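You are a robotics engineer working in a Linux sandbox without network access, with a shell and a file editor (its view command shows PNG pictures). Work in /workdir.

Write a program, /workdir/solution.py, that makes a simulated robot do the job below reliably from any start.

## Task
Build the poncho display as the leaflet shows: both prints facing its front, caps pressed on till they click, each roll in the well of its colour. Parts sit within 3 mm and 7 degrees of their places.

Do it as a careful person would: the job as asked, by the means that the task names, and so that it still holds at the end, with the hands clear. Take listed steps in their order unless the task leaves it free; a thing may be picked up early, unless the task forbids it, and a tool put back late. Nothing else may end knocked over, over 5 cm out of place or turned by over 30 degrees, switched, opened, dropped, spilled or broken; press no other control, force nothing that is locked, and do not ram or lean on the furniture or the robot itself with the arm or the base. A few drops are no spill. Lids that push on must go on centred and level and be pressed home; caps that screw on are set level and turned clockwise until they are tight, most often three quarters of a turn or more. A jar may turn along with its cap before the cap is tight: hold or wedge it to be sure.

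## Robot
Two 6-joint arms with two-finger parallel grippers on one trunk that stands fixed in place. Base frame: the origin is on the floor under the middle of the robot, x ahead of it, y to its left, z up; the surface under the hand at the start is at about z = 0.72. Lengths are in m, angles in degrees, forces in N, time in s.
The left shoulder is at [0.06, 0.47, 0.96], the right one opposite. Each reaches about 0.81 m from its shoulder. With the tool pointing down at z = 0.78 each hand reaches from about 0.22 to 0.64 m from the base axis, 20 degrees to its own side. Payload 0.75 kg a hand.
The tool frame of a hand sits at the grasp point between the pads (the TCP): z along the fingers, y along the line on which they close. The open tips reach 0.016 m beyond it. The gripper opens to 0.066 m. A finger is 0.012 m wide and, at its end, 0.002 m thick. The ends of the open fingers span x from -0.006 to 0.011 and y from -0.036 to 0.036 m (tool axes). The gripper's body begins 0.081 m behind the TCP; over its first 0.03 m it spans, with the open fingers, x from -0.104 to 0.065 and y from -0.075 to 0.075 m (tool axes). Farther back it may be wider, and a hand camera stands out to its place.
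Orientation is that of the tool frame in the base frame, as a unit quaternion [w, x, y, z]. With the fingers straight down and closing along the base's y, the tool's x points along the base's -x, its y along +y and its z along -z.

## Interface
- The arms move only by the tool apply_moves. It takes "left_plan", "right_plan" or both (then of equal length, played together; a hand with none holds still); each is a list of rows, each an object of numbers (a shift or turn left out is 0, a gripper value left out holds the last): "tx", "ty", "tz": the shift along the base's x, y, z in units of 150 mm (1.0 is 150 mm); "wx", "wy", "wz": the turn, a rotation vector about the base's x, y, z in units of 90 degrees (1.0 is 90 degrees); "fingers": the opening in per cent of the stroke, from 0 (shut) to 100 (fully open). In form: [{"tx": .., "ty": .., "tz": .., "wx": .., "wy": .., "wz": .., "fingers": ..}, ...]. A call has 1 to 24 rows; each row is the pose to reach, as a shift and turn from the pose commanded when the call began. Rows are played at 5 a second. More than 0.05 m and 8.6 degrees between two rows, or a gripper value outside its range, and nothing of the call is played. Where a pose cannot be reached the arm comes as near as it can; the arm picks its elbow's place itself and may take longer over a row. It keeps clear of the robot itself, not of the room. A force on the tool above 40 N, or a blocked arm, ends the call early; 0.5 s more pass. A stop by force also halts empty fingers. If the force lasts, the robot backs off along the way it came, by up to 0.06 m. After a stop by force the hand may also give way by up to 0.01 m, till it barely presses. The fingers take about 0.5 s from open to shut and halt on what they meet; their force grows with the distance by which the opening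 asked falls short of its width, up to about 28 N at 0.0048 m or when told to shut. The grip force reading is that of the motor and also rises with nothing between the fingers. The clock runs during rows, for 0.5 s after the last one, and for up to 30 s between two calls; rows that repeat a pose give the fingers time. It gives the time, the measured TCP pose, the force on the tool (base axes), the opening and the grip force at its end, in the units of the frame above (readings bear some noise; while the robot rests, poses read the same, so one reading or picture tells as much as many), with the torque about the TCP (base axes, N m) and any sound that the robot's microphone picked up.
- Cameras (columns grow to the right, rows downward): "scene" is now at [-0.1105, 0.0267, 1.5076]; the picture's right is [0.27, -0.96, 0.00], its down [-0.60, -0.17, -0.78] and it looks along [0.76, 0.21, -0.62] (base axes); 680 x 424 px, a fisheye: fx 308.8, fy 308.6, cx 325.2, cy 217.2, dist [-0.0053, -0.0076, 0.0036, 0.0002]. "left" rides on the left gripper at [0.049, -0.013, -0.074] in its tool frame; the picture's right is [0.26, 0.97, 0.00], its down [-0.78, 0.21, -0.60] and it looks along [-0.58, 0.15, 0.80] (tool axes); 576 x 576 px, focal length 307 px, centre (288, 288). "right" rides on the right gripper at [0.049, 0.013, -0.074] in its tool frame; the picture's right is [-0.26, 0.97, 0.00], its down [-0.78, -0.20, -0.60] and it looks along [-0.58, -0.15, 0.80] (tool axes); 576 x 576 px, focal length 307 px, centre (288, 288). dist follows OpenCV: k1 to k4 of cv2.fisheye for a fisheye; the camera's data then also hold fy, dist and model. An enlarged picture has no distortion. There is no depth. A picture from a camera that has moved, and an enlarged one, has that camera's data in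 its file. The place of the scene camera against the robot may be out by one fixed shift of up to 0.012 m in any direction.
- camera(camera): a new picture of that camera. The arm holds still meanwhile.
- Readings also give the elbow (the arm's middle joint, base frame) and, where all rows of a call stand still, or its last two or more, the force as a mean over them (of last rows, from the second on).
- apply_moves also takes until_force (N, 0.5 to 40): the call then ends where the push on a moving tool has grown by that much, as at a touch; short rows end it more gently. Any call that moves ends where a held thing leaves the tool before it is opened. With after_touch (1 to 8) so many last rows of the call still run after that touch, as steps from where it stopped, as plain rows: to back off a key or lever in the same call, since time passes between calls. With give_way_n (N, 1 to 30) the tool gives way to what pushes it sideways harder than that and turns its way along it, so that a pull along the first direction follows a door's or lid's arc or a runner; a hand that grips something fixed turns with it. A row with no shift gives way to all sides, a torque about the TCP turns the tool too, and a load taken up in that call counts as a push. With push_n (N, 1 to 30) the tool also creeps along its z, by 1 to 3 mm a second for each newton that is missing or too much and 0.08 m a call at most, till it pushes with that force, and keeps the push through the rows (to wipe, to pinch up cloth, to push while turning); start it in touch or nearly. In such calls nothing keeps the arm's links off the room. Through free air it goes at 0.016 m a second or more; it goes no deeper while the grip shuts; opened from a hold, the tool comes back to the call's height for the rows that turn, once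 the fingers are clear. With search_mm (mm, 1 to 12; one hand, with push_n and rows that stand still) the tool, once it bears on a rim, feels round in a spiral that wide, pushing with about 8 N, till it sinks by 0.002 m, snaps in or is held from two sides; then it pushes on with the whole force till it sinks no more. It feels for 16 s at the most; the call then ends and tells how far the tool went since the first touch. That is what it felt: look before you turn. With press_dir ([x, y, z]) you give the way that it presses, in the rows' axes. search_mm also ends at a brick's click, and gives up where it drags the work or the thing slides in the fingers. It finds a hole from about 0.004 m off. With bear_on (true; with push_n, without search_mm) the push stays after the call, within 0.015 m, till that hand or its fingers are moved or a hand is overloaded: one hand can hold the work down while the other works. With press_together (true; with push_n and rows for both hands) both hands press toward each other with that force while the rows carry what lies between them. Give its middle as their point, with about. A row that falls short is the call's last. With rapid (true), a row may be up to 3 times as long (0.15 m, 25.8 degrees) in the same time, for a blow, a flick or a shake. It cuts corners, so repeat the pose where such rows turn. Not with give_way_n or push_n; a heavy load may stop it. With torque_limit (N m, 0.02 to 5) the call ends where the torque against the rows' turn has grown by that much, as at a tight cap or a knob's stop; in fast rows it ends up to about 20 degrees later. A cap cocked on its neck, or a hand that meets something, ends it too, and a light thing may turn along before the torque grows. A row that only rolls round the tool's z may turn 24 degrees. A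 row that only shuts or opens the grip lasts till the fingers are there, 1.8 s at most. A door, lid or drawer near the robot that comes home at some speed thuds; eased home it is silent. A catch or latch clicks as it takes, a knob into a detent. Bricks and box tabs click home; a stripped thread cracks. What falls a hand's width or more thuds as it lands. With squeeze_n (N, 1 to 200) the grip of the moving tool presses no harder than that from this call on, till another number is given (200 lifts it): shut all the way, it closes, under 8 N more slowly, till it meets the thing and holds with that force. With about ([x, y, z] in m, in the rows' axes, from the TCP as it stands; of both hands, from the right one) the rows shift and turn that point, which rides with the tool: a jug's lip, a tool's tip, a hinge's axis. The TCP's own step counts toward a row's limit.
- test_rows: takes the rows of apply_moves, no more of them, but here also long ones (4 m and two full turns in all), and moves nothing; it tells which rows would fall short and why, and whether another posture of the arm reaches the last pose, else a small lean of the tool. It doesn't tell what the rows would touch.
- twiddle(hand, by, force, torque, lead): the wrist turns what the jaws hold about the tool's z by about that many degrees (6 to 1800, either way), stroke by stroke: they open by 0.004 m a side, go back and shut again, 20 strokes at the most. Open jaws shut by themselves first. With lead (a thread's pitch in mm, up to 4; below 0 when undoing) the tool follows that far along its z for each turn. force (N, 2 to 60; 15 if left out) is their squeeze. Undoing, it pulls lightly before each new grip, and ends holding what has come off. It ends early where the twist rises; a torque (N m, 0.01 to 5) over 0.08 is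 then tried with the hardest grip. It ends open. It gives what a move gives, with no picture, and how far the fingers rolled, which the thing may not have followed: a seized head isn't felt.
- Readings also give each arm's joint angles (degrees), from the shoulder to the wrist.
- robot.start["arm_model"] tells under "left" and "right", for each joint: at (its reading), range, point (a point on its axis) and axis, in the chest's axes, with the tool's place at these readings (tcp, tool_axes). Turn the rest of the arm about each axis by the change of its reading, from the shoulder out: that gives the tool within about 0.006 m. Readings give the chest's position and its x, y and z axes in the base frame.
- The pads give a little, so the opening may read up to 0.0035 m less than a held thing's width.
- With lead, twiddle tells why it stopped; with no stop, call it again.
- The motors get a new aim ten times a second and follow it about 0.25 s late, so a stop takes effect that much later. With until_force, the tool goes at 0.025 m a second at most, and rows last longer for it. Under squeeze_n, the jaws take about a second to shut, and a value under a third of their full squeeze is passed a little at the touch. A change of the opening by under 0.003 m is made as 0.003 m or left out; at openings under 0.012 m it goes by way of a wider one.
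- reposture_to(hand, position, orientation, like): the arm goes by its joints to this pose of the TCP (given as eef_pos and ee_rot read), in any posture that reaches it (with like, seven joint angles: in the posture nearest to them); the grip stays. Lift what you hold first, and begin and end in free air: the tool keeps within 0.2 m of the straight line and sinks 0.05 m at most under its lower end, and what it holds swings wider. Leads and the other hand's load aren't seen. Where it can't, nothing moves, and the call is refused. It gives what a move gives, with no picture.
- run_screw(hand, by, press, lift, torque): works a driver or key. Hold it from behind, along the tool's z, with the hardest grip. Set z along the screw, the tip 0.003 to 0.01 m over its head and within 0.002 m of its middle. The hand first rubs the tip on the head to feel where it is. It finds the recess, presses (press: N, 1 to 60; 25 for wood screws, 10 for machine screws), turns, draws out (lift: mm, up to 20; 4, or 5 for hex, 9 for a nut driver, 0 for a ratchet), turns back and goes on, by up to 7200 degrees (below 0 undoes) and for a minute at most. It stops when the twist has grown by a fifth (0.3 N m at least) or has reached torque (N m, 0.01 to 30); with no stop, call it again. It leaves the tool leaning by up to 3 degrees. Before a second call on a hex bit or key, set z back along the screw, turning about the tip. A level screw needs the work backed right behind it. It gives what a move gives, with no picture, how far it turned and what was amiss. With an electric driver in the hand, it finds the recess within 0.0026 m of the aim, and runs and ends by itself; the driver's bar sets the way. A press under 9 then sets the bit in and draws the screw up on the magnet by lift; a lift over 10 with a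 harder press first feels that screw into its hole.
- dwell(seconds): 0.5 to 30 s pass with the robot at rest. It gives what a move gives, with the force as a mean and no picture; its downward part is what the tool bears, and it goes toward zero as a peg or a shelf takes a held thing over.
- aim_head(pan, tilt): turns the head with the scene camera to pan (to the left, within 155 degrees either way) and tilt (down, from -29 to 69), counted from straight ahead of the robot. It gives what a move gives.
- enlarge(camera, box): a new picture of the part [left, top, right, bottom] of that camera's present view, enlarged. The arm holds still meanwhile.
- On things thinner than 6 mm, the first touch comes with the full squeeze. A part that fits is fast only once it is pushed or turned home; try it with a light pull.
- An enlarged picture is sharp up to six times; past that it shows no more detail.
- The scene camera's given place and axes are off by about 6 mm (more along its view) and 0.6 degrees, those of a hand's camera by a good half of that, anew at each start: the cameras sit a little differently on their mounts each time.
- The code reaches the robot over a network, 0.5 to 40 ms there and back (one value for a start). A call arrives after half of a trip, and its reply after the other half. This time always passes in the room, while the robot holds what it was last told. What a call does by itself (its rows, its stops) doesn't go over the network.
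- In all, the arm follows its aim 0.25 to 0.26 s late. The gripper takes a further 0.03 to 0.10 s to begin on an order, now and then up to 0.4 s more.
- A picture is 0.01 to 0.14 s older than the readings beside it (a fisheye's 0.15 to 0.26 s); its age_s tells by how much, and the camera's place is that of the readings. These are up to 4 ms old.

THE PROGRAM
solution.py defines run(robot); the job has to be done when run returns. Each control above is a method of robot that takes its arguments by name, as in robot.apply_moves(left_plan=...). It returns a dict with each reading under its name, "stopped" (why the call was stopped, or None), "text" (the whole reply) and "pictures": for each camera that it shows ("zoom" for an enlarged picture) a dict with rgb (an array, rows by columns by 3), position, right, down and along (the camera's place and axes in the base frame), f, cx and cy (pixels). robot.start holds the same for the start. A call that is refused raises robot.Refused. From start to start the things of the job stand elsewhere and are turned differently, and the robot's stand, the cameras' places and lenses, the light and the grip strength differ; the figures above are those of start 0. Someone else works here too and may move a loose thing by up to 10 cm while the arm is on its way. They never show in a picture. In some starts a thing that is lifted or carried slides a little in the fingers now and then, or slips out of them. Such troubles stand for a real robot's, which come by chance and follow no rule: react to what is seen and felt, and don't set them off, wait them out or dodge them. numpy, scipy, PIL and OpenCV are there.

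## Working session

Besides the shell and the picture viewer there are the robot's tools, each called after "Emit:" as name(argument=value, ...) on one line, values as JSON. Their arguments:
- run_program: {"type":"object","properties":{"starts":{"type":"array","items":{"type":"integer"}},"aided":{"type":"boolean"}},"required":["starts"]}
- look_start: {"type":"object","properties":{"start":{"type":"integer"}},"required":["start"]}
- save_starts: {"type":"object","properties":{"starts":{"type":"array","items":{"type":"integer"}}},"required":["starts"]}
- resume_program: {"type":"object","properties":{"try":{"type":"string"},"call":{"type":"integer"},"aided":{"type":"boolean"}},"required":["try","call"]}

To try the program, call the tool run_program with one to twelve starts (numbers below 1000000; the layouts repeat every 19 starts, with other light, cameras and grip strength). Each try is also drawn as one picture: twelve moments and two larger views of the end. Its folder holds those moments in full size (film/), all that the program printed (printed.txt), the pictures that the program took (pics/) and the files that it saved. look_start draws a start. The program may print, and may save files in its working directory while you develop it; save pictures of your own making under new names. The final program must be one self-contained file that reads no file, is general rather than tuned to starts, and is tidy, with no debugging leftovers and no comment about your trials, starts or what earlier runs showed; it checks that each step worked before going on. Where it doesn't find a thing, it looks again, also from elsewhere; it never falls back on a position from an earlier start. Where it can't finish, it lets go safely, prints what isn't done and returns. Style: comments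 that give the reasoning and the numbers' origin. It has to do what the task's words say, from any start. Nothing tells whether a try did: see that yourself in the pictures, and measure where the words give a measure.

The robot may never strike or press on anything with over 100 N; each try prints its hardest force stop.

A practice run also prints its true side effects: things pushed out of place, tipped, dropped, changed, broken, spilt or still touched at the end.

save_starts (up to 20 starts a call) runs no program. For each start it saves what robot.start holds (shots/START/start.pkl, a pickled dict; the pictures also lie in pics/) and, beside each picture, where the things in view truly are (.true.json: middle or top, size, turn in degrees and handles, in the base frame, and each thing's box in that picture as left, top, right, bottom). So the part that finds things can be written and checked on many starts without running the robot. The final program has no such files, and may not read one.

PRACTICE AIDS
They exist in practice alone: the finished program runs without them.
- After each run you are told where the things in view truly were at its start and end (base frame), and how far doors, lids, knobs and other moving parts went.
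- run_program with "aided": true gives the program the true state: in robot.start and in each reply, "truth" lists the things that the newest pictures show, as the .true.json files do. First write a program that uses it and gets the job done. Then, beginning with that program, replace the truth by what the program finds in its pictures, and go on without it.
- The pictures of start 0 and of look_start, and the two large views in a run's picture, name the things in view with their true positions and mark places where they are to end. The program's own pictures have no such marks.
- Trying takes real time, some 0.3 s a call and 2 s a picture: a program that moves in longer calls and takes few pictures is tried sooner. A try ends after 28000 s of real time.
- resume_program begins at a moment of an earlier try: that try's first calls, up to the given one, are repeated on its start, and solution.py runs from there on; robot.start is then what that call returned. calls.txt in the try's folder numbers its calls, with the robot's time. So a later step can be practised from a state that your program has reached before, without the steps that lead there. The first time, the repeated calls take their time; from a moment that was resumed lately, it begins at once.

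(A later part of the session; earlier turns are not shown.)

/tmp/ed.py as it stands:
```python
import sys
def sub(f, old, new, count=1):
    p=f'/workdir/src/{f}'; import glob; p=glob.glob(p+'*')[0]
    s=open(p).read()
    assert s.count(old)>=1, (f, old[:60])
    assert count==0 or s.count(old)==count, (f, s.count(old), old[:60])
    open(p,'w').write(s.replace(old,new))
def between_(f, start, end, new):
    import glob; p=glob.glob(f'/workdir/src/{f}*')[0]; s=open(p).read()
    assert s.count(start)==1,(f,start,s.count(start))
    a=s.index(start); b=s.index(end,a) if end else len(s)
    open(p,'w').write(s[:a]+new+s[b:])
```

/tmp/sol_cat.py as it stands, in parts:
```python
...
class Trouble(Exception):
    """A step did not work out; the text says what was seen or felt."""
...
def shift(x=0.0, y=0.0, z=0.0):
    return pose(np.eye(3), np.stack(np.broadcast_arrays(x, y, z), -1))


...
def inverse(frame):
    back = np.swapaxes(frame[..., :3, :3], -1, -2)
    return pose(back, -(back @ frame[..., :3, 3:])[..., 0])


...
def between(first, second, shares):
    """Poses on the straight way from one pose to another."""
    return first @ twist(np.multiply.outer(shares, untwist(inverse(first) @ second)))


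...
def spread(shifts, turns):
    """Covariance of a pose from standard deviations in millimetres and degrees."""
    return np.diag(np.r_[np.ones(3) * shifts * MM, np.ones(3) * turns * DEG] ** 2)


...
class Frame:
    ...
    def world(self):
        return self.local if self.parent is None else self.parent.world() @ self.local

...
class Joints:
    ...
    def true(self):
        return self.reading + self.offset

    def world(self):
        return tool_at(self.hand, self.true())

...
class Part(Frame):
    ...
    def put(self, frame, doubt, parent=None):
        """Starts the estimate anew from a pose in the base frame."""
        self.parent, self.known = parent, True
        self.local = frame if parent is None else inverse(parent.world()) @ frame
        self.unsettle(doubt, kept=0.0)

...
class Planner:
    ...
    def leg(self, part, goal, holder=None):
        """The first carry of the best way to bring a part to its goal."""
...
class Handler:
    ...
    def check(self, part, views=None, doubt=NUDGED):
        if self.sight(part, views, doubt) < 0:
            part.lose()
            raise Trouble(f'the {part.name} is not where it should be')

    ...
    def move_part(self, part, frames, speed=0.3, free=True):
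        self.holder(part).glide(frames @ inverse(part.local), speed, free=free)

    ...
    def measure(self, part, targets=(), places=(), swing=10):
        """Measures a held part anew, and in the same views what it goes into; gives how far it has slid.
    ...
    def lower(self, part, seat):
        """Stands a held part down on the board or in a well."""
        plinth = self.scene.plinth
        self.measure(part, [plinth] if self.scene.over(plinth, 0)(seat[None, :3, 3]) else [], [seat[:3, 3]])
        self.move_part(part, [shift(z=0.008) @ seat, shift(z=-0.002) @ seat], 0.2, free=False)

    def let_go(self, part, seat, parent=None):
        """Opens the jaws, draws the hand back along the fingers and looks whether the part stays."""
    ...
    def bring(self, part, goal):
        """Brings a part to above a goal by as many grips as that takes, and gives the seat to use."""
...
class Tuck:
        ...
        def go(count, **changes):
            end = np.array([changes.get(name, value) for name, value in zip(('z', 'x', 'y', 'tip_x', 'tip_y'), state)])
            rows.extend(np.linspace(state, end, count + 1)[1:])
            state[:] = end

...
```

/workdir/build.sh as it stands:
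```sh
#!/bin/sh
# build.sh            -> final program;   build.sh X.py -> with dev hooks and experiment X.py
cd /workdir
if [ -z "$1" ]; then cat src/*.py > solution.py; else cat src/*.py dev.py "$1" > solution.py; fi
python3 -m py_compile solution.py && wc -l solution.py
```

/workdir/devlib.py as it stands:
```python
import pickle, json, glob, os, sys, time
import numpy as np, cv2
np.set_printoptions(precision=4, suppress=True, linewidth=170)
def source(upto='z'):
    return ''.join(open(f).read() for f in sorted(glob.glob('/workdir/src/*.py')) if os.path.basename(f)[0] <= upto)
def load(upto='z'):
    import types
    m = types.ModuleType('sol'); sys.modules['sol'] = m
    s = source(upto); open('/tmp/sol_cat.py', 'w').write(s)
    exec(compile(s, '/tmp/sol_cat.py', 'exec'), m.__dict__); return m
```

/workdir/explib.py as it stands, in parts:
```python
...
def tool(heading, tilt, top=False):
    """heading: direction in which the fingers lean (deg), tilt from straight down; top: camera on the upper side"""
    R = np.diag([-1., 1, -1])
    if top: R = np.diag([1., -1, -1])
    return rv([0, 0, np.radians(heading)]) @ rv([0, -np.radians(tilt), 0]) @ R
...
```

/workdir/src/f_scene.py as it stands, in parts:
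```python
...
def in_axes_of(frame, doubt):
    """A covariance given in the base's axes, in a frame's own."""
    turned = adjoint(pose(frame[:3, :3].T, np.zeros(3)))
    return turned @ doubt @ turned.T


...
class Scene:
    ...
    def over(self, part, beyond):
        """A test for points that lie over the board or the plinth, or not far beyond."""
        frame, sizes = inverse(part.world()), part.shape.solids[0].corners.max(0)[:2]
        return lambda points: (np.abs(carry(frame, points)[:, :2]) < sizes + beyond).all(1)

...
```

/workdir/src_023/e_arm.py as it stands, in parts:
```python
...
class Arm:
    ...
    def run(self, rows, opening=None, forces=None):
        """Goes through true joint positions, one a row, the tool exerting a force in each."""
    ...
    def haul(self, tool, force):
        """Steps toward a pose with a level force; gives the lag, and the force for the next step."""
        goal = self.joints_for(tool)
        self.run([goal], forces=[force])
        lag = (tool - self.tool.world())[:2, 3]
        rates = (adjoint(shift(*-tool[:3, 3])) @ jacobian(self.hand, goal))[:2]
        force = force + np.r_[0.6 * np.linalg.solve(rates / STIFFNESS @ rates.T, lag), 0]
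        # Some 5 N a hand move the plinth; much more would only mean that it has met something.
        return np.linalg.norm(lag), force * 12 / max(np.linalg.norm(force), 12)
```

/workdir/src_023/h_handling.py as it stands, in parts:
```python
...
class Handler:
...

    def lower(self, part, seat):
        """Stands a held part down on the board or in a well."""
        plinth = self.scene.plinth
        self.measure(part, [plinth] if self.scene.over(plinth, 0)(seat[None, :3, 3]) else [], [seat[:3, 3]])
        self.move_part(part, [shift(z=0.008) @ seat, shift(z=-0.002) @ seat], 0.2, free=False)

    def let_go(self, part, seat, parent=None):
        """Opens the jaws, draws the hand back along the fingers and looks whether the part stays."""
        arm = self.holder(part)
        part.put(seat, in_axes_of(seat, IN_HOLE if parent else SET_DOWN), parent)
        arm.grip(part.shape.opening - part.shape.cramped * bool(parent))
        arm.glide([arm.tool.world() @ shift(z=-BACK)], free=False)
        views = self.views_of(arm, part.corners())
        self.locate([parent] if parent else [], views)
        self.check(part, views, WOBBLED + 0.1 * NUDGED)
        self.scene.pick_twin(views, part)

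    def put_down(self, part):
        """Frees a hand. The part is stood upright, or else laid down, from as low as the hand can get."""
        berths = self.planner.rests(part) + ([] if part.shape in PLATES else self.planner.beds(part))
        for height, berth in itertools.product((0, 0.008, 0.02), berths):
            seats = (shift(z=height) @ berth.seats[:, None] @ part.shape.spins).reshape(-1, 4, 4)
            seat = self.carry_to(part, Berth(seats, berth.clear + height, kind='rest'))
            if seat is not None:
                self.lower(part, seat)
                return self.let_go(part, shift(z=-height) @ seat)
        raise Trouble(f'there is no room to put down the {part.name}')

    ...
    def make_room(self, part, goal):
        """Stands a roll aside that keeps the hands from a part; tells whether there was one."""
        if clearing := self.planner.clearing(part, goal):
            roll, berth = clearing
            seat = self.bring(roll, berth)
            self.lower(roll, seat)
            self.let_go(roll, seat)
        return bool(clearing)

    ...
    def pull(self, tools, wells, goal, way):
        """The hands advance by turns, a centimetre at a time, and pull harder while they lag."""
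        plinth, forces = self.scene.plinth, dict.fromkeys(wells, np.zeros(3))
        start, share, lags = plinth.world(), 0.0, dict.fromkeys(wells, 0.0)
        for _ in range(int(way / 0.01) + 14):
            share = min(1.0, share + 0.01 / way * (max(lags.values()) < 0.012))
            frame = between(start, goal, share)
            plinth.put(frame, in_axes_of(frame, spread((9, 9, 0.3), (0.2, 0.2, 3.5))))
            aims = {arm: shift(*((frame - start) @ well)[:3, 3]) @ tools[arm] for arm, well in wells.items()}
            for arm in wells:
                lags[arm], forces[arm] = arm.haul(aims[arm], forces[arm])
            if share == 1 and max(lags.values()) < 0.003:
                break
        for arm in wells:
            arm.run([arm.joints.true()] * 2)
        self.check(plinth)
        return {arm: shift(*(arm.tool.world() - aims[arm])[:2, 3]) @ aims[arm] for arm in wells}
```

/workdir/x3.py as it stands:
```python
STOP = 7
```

```bash
cd /workdir && sed -n 60,132p src/e_arm.py && grep -n "def rests" -A32 src/g_plan.py && grep -n "class Berth" -A22 src/g_plan.py
```

```text
        self.joints = Joints(belief, hand)
        self.tool = Frame(belief, np.eye(4), WANDER, self.joints)
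        self.command, self.sense, self.width, self.heard = None, np.zeros(6), STROKE, ''
        self.note(robot.start)
        # The task puts a hand camera's error at a good half of 6 mm and 0.6 degrees.
        self.lens = robot.start['pictures'][hand]
        self.eye = Frame(belief, inverse(self.joints.world()) @ camera_pose(self.lens), spread(3, 0.35), self.tool)

    def note(self, reply):
        """Takes the readings; the tool's pose has finer digits than the joints and sharpens them."""
        joints = np.radians(np.delete(reply[self.hand + '_joint angles'], 2))
        w, x, y, z = reply[self.hand + '_ee_rot']
        read = pose(Rotation.from_quat([x, y, z, w]).as_matrix(), reply[self.hand + '_eef_pos'])
        tool = tool_at(self.hand, joints)
        scale = 1 / np.r_[[0.08 * MM] * 3, [0.04 * DEG] * 3]
        rates = scale[:, None] * (adjoint(inverse(tool)) @ jacobian(self.hand, joints))
        joints += np.linalg.solve(rates.T @ rates + np.eye(6) / (0.03 * DEG) ** 2,
                                  rates.T @ (scale * untwist(inverse(tool) @ read)))
        kept = np.exp(-np.abs(joints - self.joints.reading).max() / (25 * DEG))
        self.tool.local = twist(kept * untwist(self.tool.local))
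        self.tool.belief.loosen(self.tool, (1 - kept ** 2) * WANDER, kept)
        self.joints.reading, self.width = joints, reply[self.hand + '_grip_width']
        self.heard += ' '.join(row for row in reply['text'].splitlines() if row.startswith('heard'))

    def solids(self, wider=0.0):
        frames = links(self.hand, self.joints.true())
        return ([solid.at(self.tool.world()) for solid in fingers(self.width + wider) + HOUSING]
                + [UPPER_SOLID.at(frames[1]), FORE_SOLID.at(frames[3])])

    def joints_for(self, tools):
        return joints_for(self.hand, tools @ inverse(self.tool.local))[0]

    def reset(self, joints):
        """Goes to a posture by the robot's own means, which makes the commanded pose known."""
        command = tool_at(self.hand, joints + lead(self.hand, joints, 0, np.zeros(6)))
        x, y, z, w = Rotation.from_matrix(command[:3, :3]).as_quat()
        self.command = tool_at(self.hand, self.joints.reading)
        self.note(self.robot.reposture_to(
            hand=self.hand, position=command[:3, 3].tolist(), orientation=[w, x, y, z],
            like=np.insert(np.degrees(joints), 2, 0).tolist()))
        self.command, self.sense = command, np.zeros(6)

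    def halt(self, reply, reason):
        """A stop drops the commands of both arms, and rows count from those: so both get new ones."""
        for arm in self.team:
            arm.note(reply)
            with suppress(self.robot.Refused):
                arm.reset(arm.joints.reading)
        raise Trouble(reason)

    def play(self, commands, opening=None):
        """Sends commanded tool poses as rows, with more between them where they lie far apart."""
        poses = [self.command]
        for command in commands:
            distance, angle = apart(poses[-1], command)
            count = int(max(distance / 0.049, angle / (8.4 * DEG))) + 1
            poses += list(between(poses[-1], command, np.arange(1, count + 1) / count))
        for chunk in np.array_split(np.array(poses[1:]), (len(poses) + 22) // 24):
            shifts = (chunk[:, :3, 3] - self.command[:3, 3]) / 0.15
            turns = untwist(chunk @ inverse(self.command))[:, 3:] / (90 * DEG)
            rows = [dict(zip(('tx', 'ty', 'tz', 'wx', 'wy', 'wz'), row)) for row in np.c_[shifts, turns].tolist()]
            if opening is not None:
                rows[0]['fingers'] = float(np.clip(100 * opening / STROKE, 0, 100))
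            reply = self.robot.apply_moves(**{self.hand + '_plan': rows})
            if reply['stopped']:
                self.halt(reply, reply['stopped'])
            self.note(reply)
            self.command = chunk[-1]
        return reply

    def grip(self, opening):
        self.play([self.command] * 2, opening)

266:    def rests(self, part):
267-        """Where a part can wait for another grip. A well keeps a post from falling over."""
268-        if part.shape is POST:
269-            top = self.scene.plinth.world()
270-            return [Berth(top @ shift(*well) @ ALL_ROUND, top[2, 3] + 0.015, kind='rest') for well in WELLS[1:5]]
271-        return self.spots(part, ALL_ROUND)
272-
273-    def beds(self, part):
274-        """Where a post, a roll or a cap can lie, any way round."""
275-        tips = turn_y(ON_CONE if part.shape is CAP else 90) @ turn_z(np.arange(0, 360, 90 if part.shape is POST else 360))
276-        return self.spots(part, (turn_z(90) @ ALL_ROUND[:, None] @ tips).reshape(-1, 4, 4))
277-
278-    def shifts(self, part):
279-        """Where a plate can stand on its edge, loose between the jaws, while the hand moves along it."""
280-        board = self.scene.deck()
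281-        places = shift(*carry(board, lattice(np.arange(-0.36, 0.361, 0.06), np.arange(-0.15, 0.151, 0.05), [0])).T)
282-        seats = (places[:, None] @ turn_z(np.arange(0, 360, 30))).reshape(-1, 4, 4)
283-        feet = carry(inverse(board) @ seats, part.shape.solids[0].corners)
284-        seats = seats[(np.abs(feet[..., :2]) < (0.41, 0.16)).all((1, 2))]
285-        seats = seats[gaps(seats, part.shape.solids, self.things(but=part)) > 0.015]
286-        return [Berth(seats[::len(seats) // 60 + 1], BOARD_TOP + 0.03, kind='shift')] if len(seats) else []
287-
288-    def origin(self, part, least=0.03):
289-        """The berth that a part lies in now; it is lifted until it is clear of all around it."""
290-        frame, lifts = part.world(), np.arange(least, 0.2, 0.005)
291-        clear = gaps(shift(z=lifts) @ frame, part.shape.solids, self.obstacles(but=part)) > 0.011
292-        return Berth(frame @ part.shape.spins, frame[2, 3] + lifts[clear.argmax()], kind='rest')
293-
294-    def plinth_places(self):
295-        """Places, square with the board, to which the plinth can be slid; the handiest first."""
296-        scene, now, board = self.scene, self.scene.plinth.world(), self.scene.deck()
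297-        upright = shift(z=now[2, 3] - BOARD_TOP) @ turn_z(180 * round((yaw_of(now) - yaw_of(board)) / 180))
298-        offsets = lattice(np.arange(-0.15, 0.151, 0.005), np.arange(-0.095, 0.096, 0.005), [0])
189:class Berth:
190-    """Where a part is taken from or left: poses of which any will do, each with a cost."""
191-    seats: np.ndarray
192-    clear: float                    # the height of the part's origin at which it is free
193-    costs: np.ndarray = 0.0
194-    kind: str = 'home'              # or 'rest', where it waits for a grip, or 'shift', to slide the grip
195-
196-    def __post_init__(self):
197-        self.costs = self.costs + np.zeros(len(self.seats))
198-
199-    def lifted(self):
200-        return shift(z=np.maximum(self.clear - self.seats[:, 2, 3], 0)) @ self.seats
201-
202-
203-@dataclass
204-class Leg:
205-    """One carry: which arm takes a part by which grip, and where to."""
206-    cost: float
207-    arm: Arm = None
208-    grip: np.ndarray = None
209-    berth: Berth = None
210-    last_arm: Arm = None            # the one that brings it to its goal in the end
211-    next_grip: np.ndarray = None
```

```bash
cd /workdir && : > x3.py && cat > /tmp/p1.py <<'EOF'
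import sys; sys.path.insert(0,'/tmp')
from ed import *
between_('h_', '    def lower(self, part, seat):', '    def let_go(', '''    def lower(self, part, seat):
        """Stands a held part down on the board, or in a well as that is seen now; gives its seat."""
        plinth = self.scene.plinth
        in_well, local = self.scene.over(plinth, 0)(seat[None, :3, 3])[0], inverse(plinth.world()) @ seat
        self.measure(part, [plinth] if in_well else [], [seat[:3, 3]])
        seat = plinth.world() @ local if in_well else seat
        heights = max((part.world() - seat)[2, 3], 0.01), 0.008, -0.002
        self.move_part(part, [shift(z=height) @ seat for height in heights], 0.2, free=False)
        # One that has caught on the rim would topple when let go.
        if in_well and (self.measure(part) > 0.012 or (part.world() - seat)[2, 3] > 0.008):
            raise Trouble(f'the {part.name} does not go into the well')
        return seat

''')
sub('h_', '''                self.lower(part, seat)
                return self.let_go(part, shift(z=-height) @ seat)
''', '''                return self.let_go(part, shift(z=-height) @ self.lower(part, seat))
''')
sub('h_', '''            seat = self.bring(roll, berth)
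            self.lower(roll, seat)
            self.let_go(roll, seat)
''', '''            self.let_go(roll, self.lower(roll, self.bring(roll, berth)))
''')
sub('h_', '''            self.lower(part, seat)
            if leg.berth.kind == 'shift':''', '''            seat = self.lower(part, seat)
            if leg.berth.kind == 'shift':''')
between_('h_', '        for _ in range(int(way / 0.01) + 14):', '        return {arm: shift(*(arm.tool.world() - aims', '''        try:
            for _ in range(int(way / 0.01) + 14):
                share = min(1.0, share + 0.01 / way * (max(lags.values()) < 0.012))
                frame = between(start, goal, share)
                plinth.put(frame, in_axes_of(frame, spread((9, 9, 0.3), (0.2, 0.2, 3.5))))
                aims = {arm: shift(*((frame - start) @ well)[:3, 3]) @ tools[arm] for arm, well in wells.items()}
                for arm in wells:
                    lags[arm], forces[arm] = arm.haul(aims[arm], forces[arm])
                # A small lag that outlasts the full force comes from the hands pulling against each other.
                strained = max(map(np.linalg.norm, forces.values())) > 0.95 * HAUL
                if share == 1 and max(lags.values()) < (0.012 if strained else 0.004):
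                    break
        finally:
            for arm in wells:
                arm.run([arm.joints.true()] * 2)
            self.check(plinth)
''')
sub('e_', '''        # Some 5 N a hand move the plinth; much more would only mean that it has met something.
        return np.linalg.norm(lag), force * 12 / max(np.linalg.norm(force), 12)
''', '''        return np.linalg.norm(lag), force * HAUL / max(np.linalg.norm(force), HAUL)
''')
EOF
python3 /tmp/p1.py && sed -n 1,58p src/e_arm.py; grep -n "def over" -A8 src/f_scene.py
```

```text
# ---------------------------------------------------------------------------- moving an arm

# What the joint offsets do not explain of a tool's pose; it changes with the posture.
WANDER = spread(0.5, 0.1)
# Of each joint's drive in N m/rad, from how far it gives under a known load.
STIFFNESS = np.array([43, 200, 170, 10, 42, 10])
# A joint comes to rest short of its command: it sags under the arm's weight, and its friction
# grows with that load. The figures are a fit to the lag of the joints at rest, in degrees.
WEIGHTS = (0.83, 1.53, 0.49)        # for each metre of lever of the elbow, the wrist and the tool
SAG = np.array([0, 1, 0.72, 4.5, 2.3, 14])
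FRICTION = np.array([0.14, 0.15, 0.08, 0.14, 0.19, 0.13])
LOAD_FRICTION = np.array([0, 0.57, 0.57, 0, 0, 0])
# Drawn in and high up, where an arm hides nothing of the board from the head.
PARKED = np.radians([15, -30, 112, 0, 90, 0])


def camera_pose(picture):
    u, _, v = np.linalg.svd(np.column_stack([picture['right'], picture['down'], picture['along']]))
    return pose(u @ v, picture['position'])


def lead(hand, joints, sense, push):
    """How far a command has to lead joints that turn in some sense, to exert a wrench as well."""
    frames, rates = links(hand, joints), jacobian(hand, joints)
    masses = frames[2], frames[4], frames[5] @ shift(-0.021)
    load = sum(wrench(frame[:3, 3], (0, 0, -weight)) @ rates * (np.arange(6) < bearers)
               for frame, weight, bearers in zip(masses, WEIGHTS, (2, 3, 6)))
    return np.radians(sense * (FRICTION + LOAD_FRICTION * np.abs(load)) - SAG * load) + push @ rates / STIFFNESS


def duration(hand, path):
    """Rows that each leg of a joint path takes at full speed, well within a row's limits."""
    tools = tool_at(hand, path)
    distance, angle = apart(tools[:-1], tools[1:])
    return np.max([distance / 0.04, angle / (7 * DEG), np.abs(np.diff(path, axis=0)).max(1) / (9 * DEG)], 0)


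def resampled(hand, path, steps):
    """A joint path cut up anew; steps(total) gives the cuts, counted in rows at full speed."""
    fine = np.vstack([np.linspace(a, b, 12, endpoint=False) for a, b in itertools.pairwise(path)] + [path[-1]])
    clock = np.r_[0, np.cumsum(duration(hand, fine) + 1e-9)]
    cuts = steps(clock[-1])
    return np.column_stack([np.interp(cuts, clock, joint) for joint in fine.T])


def eased(total, speed):
    """Cuts that start gently and end slowly, so that the joints stop where their leads say."""
    cuts, step = [0.0], 0.15
    while cuts[-1] < total:
        step = min(speed, 2 * step, 0.45 * (total - cuts[-1]) + 0.02)
        cuts.append(min(total, cuts[-1] + step))
    return np.array(cuts[1:])


class Arm:
    def __init__(self, robot, belief, hand, team):
92:    def overview(self, points, arm=None, leeway=0):
93-        """A view with its colours set against the board, or against where a board can be."""
94-        view = self.view(points, arm)
95-        view.leeway = leeway
96-        frame = self.board.world() if self.board.known else shift(0.44, 0, BOARD_TOP) @ turn_z(90)
97-        points = carry(frame, lattice(np.linspace(-0.38, 0.38, 77), np.linspace(-0.14, 0.14, 29), [0]))
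98-        view.balance(view.pixels(carry(inverse(view.eye.world()), points)))
99-        return view
100-
--
109:    def over(self, part, beyond):
110-        """A test for points that lie over the board or the plinth, or not far beyond."""
111-        frame, sizes = inverse(part.world()), part.shape.solids[0].corners.max(0)[:2]
112-        return lambda points: (np.abs(carry(frame, points)[:, :2]) < sizes + beyond).all(1)
113-
114-    def covers(self, view, part):
115-        """All that may hide a part in a view, in the camera's frame, each with a safe margin."""
116-        # An edge that only just shows over the sign cannot be told from the sign's own.
117-        covers = [(solid, (3 if other is self.sign else 0.5) * MM) for other in self.parts
```

```bash
cd /workdir && cat > /tmp/p2.py <<'EOF'
import sys; sys.path.insert(0,'/tmp')
from ed import *
sub('e_', '''PARKED = np.radians([15, -30, 112, 0, 90, 0])
''', '''PARKED = np.radians([15, -30, 112, 0, 90, 0])
# Some 5 N a hand move the plinth; much more would only mean that it has met something.
HAUL = 12
''')
EOF
python3 /tmp/p2.py && ./build.sh && (python3 dry.py 0 1 2 3 4 5 6 7 8 9 > /tmp/dry_a.txt 2>&1 & python3 dry.py 10 11 12 13 14 15 16 17 18 > /tmp/dry_b.txt 2>&1; wait); cut -c1-220 /tmp/dry_a.txt /tmp/dry_b.txt
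```

```text
2652 solution.py
The display is built.
0 sim 699s cpu 42s slide21->(0.475,-0.003) pos:R2[x0 z130 l60] pos:R0[x0 z50 l49] sig:R4[x-22 z120 l22r] cap:R6[x-4 z21 l50] cap:R1[x1 z20 l10] str:R8[x0 z33 l0]s str:R1[x-53 z33 l55r] slide30->(0.445,-0.003) yel:L7[x0 z
The display is built.
1 sim 626s cpu 30s slide84->(0.440,0.024) pos:R4[x0 z50 l49]r pos:L0[x0 z50 l49] pos:R0[x0 z110 l25] sig:R3[x68 z120 l44r] cap:R9[x2 z19 l0]r cap:L3[x3 z19 l10r] cap:R1[x-0 z21 l20] str:L3[x-27 z33 l0] pur:L1[x0 z55 l49r
The display is built.
2 sim 681s cpu 48s slide50->(0.428,0.001) pos:R1[x0 z130 l60] pos:R0[x0 z110 l25] sig:R1[x-22 z120 l22] cap:R6[x3 z22 l40] cap:R1[x0 z20 l10] str:R7[x0 z33 l0]s str:R2[x0 z33 l44r] yel:L6[x0 z55 l0]r yel:R2[x0 z64 l40r] 
The display is built.
3 sim 742s cpu 44s slide38->(0.473,0.019) pos:R4[x0 z130 l60] pos:R0[x0 z110 l25] sig:R6[x-22 z120 l0]s sig:R0[x-45 z120 l33r] cap:R8[x2 z19 l0]r cap:L3[x1 z22 l30] cap:R1[x1 z20 l10] str:R10[x27 z33 l11]s str:R1[x-53 z3
The display is built.
4 sim 632s cpu 27s slide69->(0.483,-0.007) pos:R5[x0 z70 l37]r pos:L0[x0 z90 l49] pos:R0[x0 z50 l49] sig:R4[x68 z120 l55r] cap:R10[x-2 z22 l30]r cap:L2[x-0 z21 l20] cap:R2[x-0 z21 l20] str:R4[x0 z33 l22r] pur:L4[x0 z55 l
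The display is built.
5 sim 573s cpu 27s pos:R4[x0 z50 l49]r pos:L0[x0 z50 l49] pos:R0[x0 z90 l25] sig:R2[x45 z120 l44r] cap:R7[x0 z20 l10]r cap:L1[x-0 z20 l10] cap:R1[x0 z20 l10] str:R2[x27 z33 l0] pur:L3[x0 z64 l58r] blu:L2[x-3 z69 l35] gre
The display is built.
6 sim 682s cpu 45s slide76->(0.430,-0.000) pos:R1[x0 z130 l60] pos:R0[x0 z110 l25] sig:R1[x-22 z120 l22] cap:R5[x-7 z19 l40r] cap:R1[x0 z20 l10] str:R7[x0 z33 l0]s str:R2[x0 z33 l44r] yel:L6[x0 z55 l0]r yel:R2[x0 z64 l40
The display is built.
7 sim 616s cpu 28s slide71->(0.430,0.073) pos:R4[x0 z50 l49]r pos:L0[x0 z50 l49] pos:R0[x0 z110 l25] sig:R4[x68 z120 l44r] cap:R6[x2 z19 l0]r cap:L1[x-1 z20 l10] cap:R2[x-0 z21 l20] str:L3[x0 z33 l0] pur:L0[x0 z55 l31] b
The display is built.
8 sim 636s cpu 32s slide61->(0.490,-0.000) pos:R4[x0 z90 l49]r pos:L0[x0 z50 l49] pos:R0[x0 z110 l25] sig:R4[x68 z120 l66r] cap:R11[x2 z19 l0]r cap:L6[x-2 z22 l40] cap:R2[x0 z21 l20] str:L4[x0 z33 l22r] pur:L4[x0 z55 l22
The display is built.
9 sim 586s cpu 24s pos:R4[x0 z50 l49]r pos:L0[x0 z50 l49] pos:R0[x0 z90 l25] sig:R3[x45 z120 l44r] cap:R7[x-1 z20 l10]r cap:L2[x-1 z20 l10] cap:R1[x-0 z21 l20] str:L2[x-27 z33 l0] pur:L1[x0 z55 l58r] blu:L2[x-3 z69 l35] 
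The display is built.
10 sim 570s cpu 28s pos:R4[x0 z50 l49]r pos:L0[x0 z50 l49] pos:R0[x0 z110 l25] sig:R3[x45 z120 l44r] cap:R7[x1 z20 l10]r cap:L2[x0 z21 l20] cap:R1[x-1 z20 l10] str:L1[x0 z33 l0] pur:L0[x0 z55 l40] blu:L3[x0 z64 l31] gre:
The display is built.
11 sim 710s cpu 47s slide28->(0.475,-0.003) pos:R2[x0 z130 l60] pos:R0[x0 z90 l25] sig:R4[x-22 z120 l22r] cap:R12[x1 z19 l0]r cap:L7[x5 z19 l40r] cap:R1[x1 z20 l10] str:R8[x0 z33 l0]s str:R1[x-53 z33 l55r] slide30->(0.44
The display is built.
12 sim 616s cpu 34s slide117->(0.431,-0.017) pos:R4[x0 z50 l49]r pos:L0[x0 z90 l25] pos:R0[x0 z50 l49] sig:R2[x45 z120 l44r] cap:R8[x4 z19 l10r]r cap:L1[x1 z20 l10] cap:R1[x1 z20 l10] str:R3[x27 z33 l0] pur:L3[x0 z55 l49
The display is built.
13 sim 574s cpu 29s pos:R4[x0 z50 l49]r pos:L0[x0 z50 l49] pos:R0[x0 z90 l25] sig:R2[x45 z120 l44r] cap:R9[x2 z19 l0]r cap:L2[x1 z20 l10] cap:R1[x-1 z20 l10] str:R2[x27 z33 l0] pur:L3[x0 z64 l58r] blu:L2[x-3 z69 l35] gre
The display is built.
14 sim 747s cpu 48s slide38->(0.529,0.028) pos:R5[x0 z130 l60]r pos:L0[x0 z90 l49] pos:R1[x0 z110 l25] sig:R9[x-45 z120 l11]s sig:R1[x-67 z120 l44r] cap:R9[x1 z19 l0]r cap:L4[x1 z22 l30] cap:R1[x-1 z20 l10] str:L38[x53 z
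The display is built.
15 sim 622s cpu 28s slide48->(0.430,-0.001) pos:R4[x0 z50 l49]r pos:L0[x0 z50 l49] pos:R0[x0 z50 l49] sig:R2[x45 z120 l44r] cap:R7[x-2 z19 l10r]r cap:L1[x0 z20 l10] cap:R1[x-1 z20 l10] str:R2[x27 z33 l0] pur:L2[x0 z55 l5
The display is built.
16 sim 624s cpu 30s slide63->(0.443,-0.002) pos:R4[x0 z50 l49]r pos:L0[x0 z50 l49] pos:R0[x0 z110 l25] sig:R2[x45 z120 l44r] cap:R10[x2 z19 l0]r cap:L4[x0 z21 l20] cap:R1[x1 z20 l10] str:L3[x-27 z33 l0] pur:L2[x0 z55 l58
The display is built.
17 sim 673s cpu 46s slide57->(0.432,-0.001) pos:R1[x0 z130 l60] pos:R0[x0 z90 l25] sig:R1[x-45 z120 l22r] cap:R7[x2 z19 l40r] cap:R1[x-1 z20 l10] str:R7[x0 z33 l0]s str:R2[x0 z33 l44r] yel:L6[x0 z55 l0]r yel:R2[x0 z64 l4
The display is built.
18 sim 669s cpu 33s slide50->(0.549,-0.076) slide66->(0.483,-0.075) pos:R5[x0 z70 l37]r pos:L0[x0 z90 l49] pos:R0[x0 z70 l60] sig:R3[x68 z120 l55r] cap:R7[x-8 z17 l50r] cap:R1[x1 z20 l10] str:R1[x0 z33 l0] blu:L4[x0 z55 
```

```bash
cd /workdir && ./build.sh && cp -r src src_026 && cp solution.py final_026.py && python3 -m pyflakes solution.py 2>/dev/null | head; grep -n "open(\|pickle\|truth\|print(" solution.py
```

```text
2652 solution.py
1015:# How far from the truth a search leaves a part; it tells nothing about height and tilt.
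1230:    def turn_to_print(self, view, part):
1289:                turned = self.turn_to_print(view, part) if shape in PLATES else 0
2612:                print(f'{task.__name__}: {trouble}')
2648:        print('Not in place: ' + ', '.join(undone) if undone else 'The display is built.')
```

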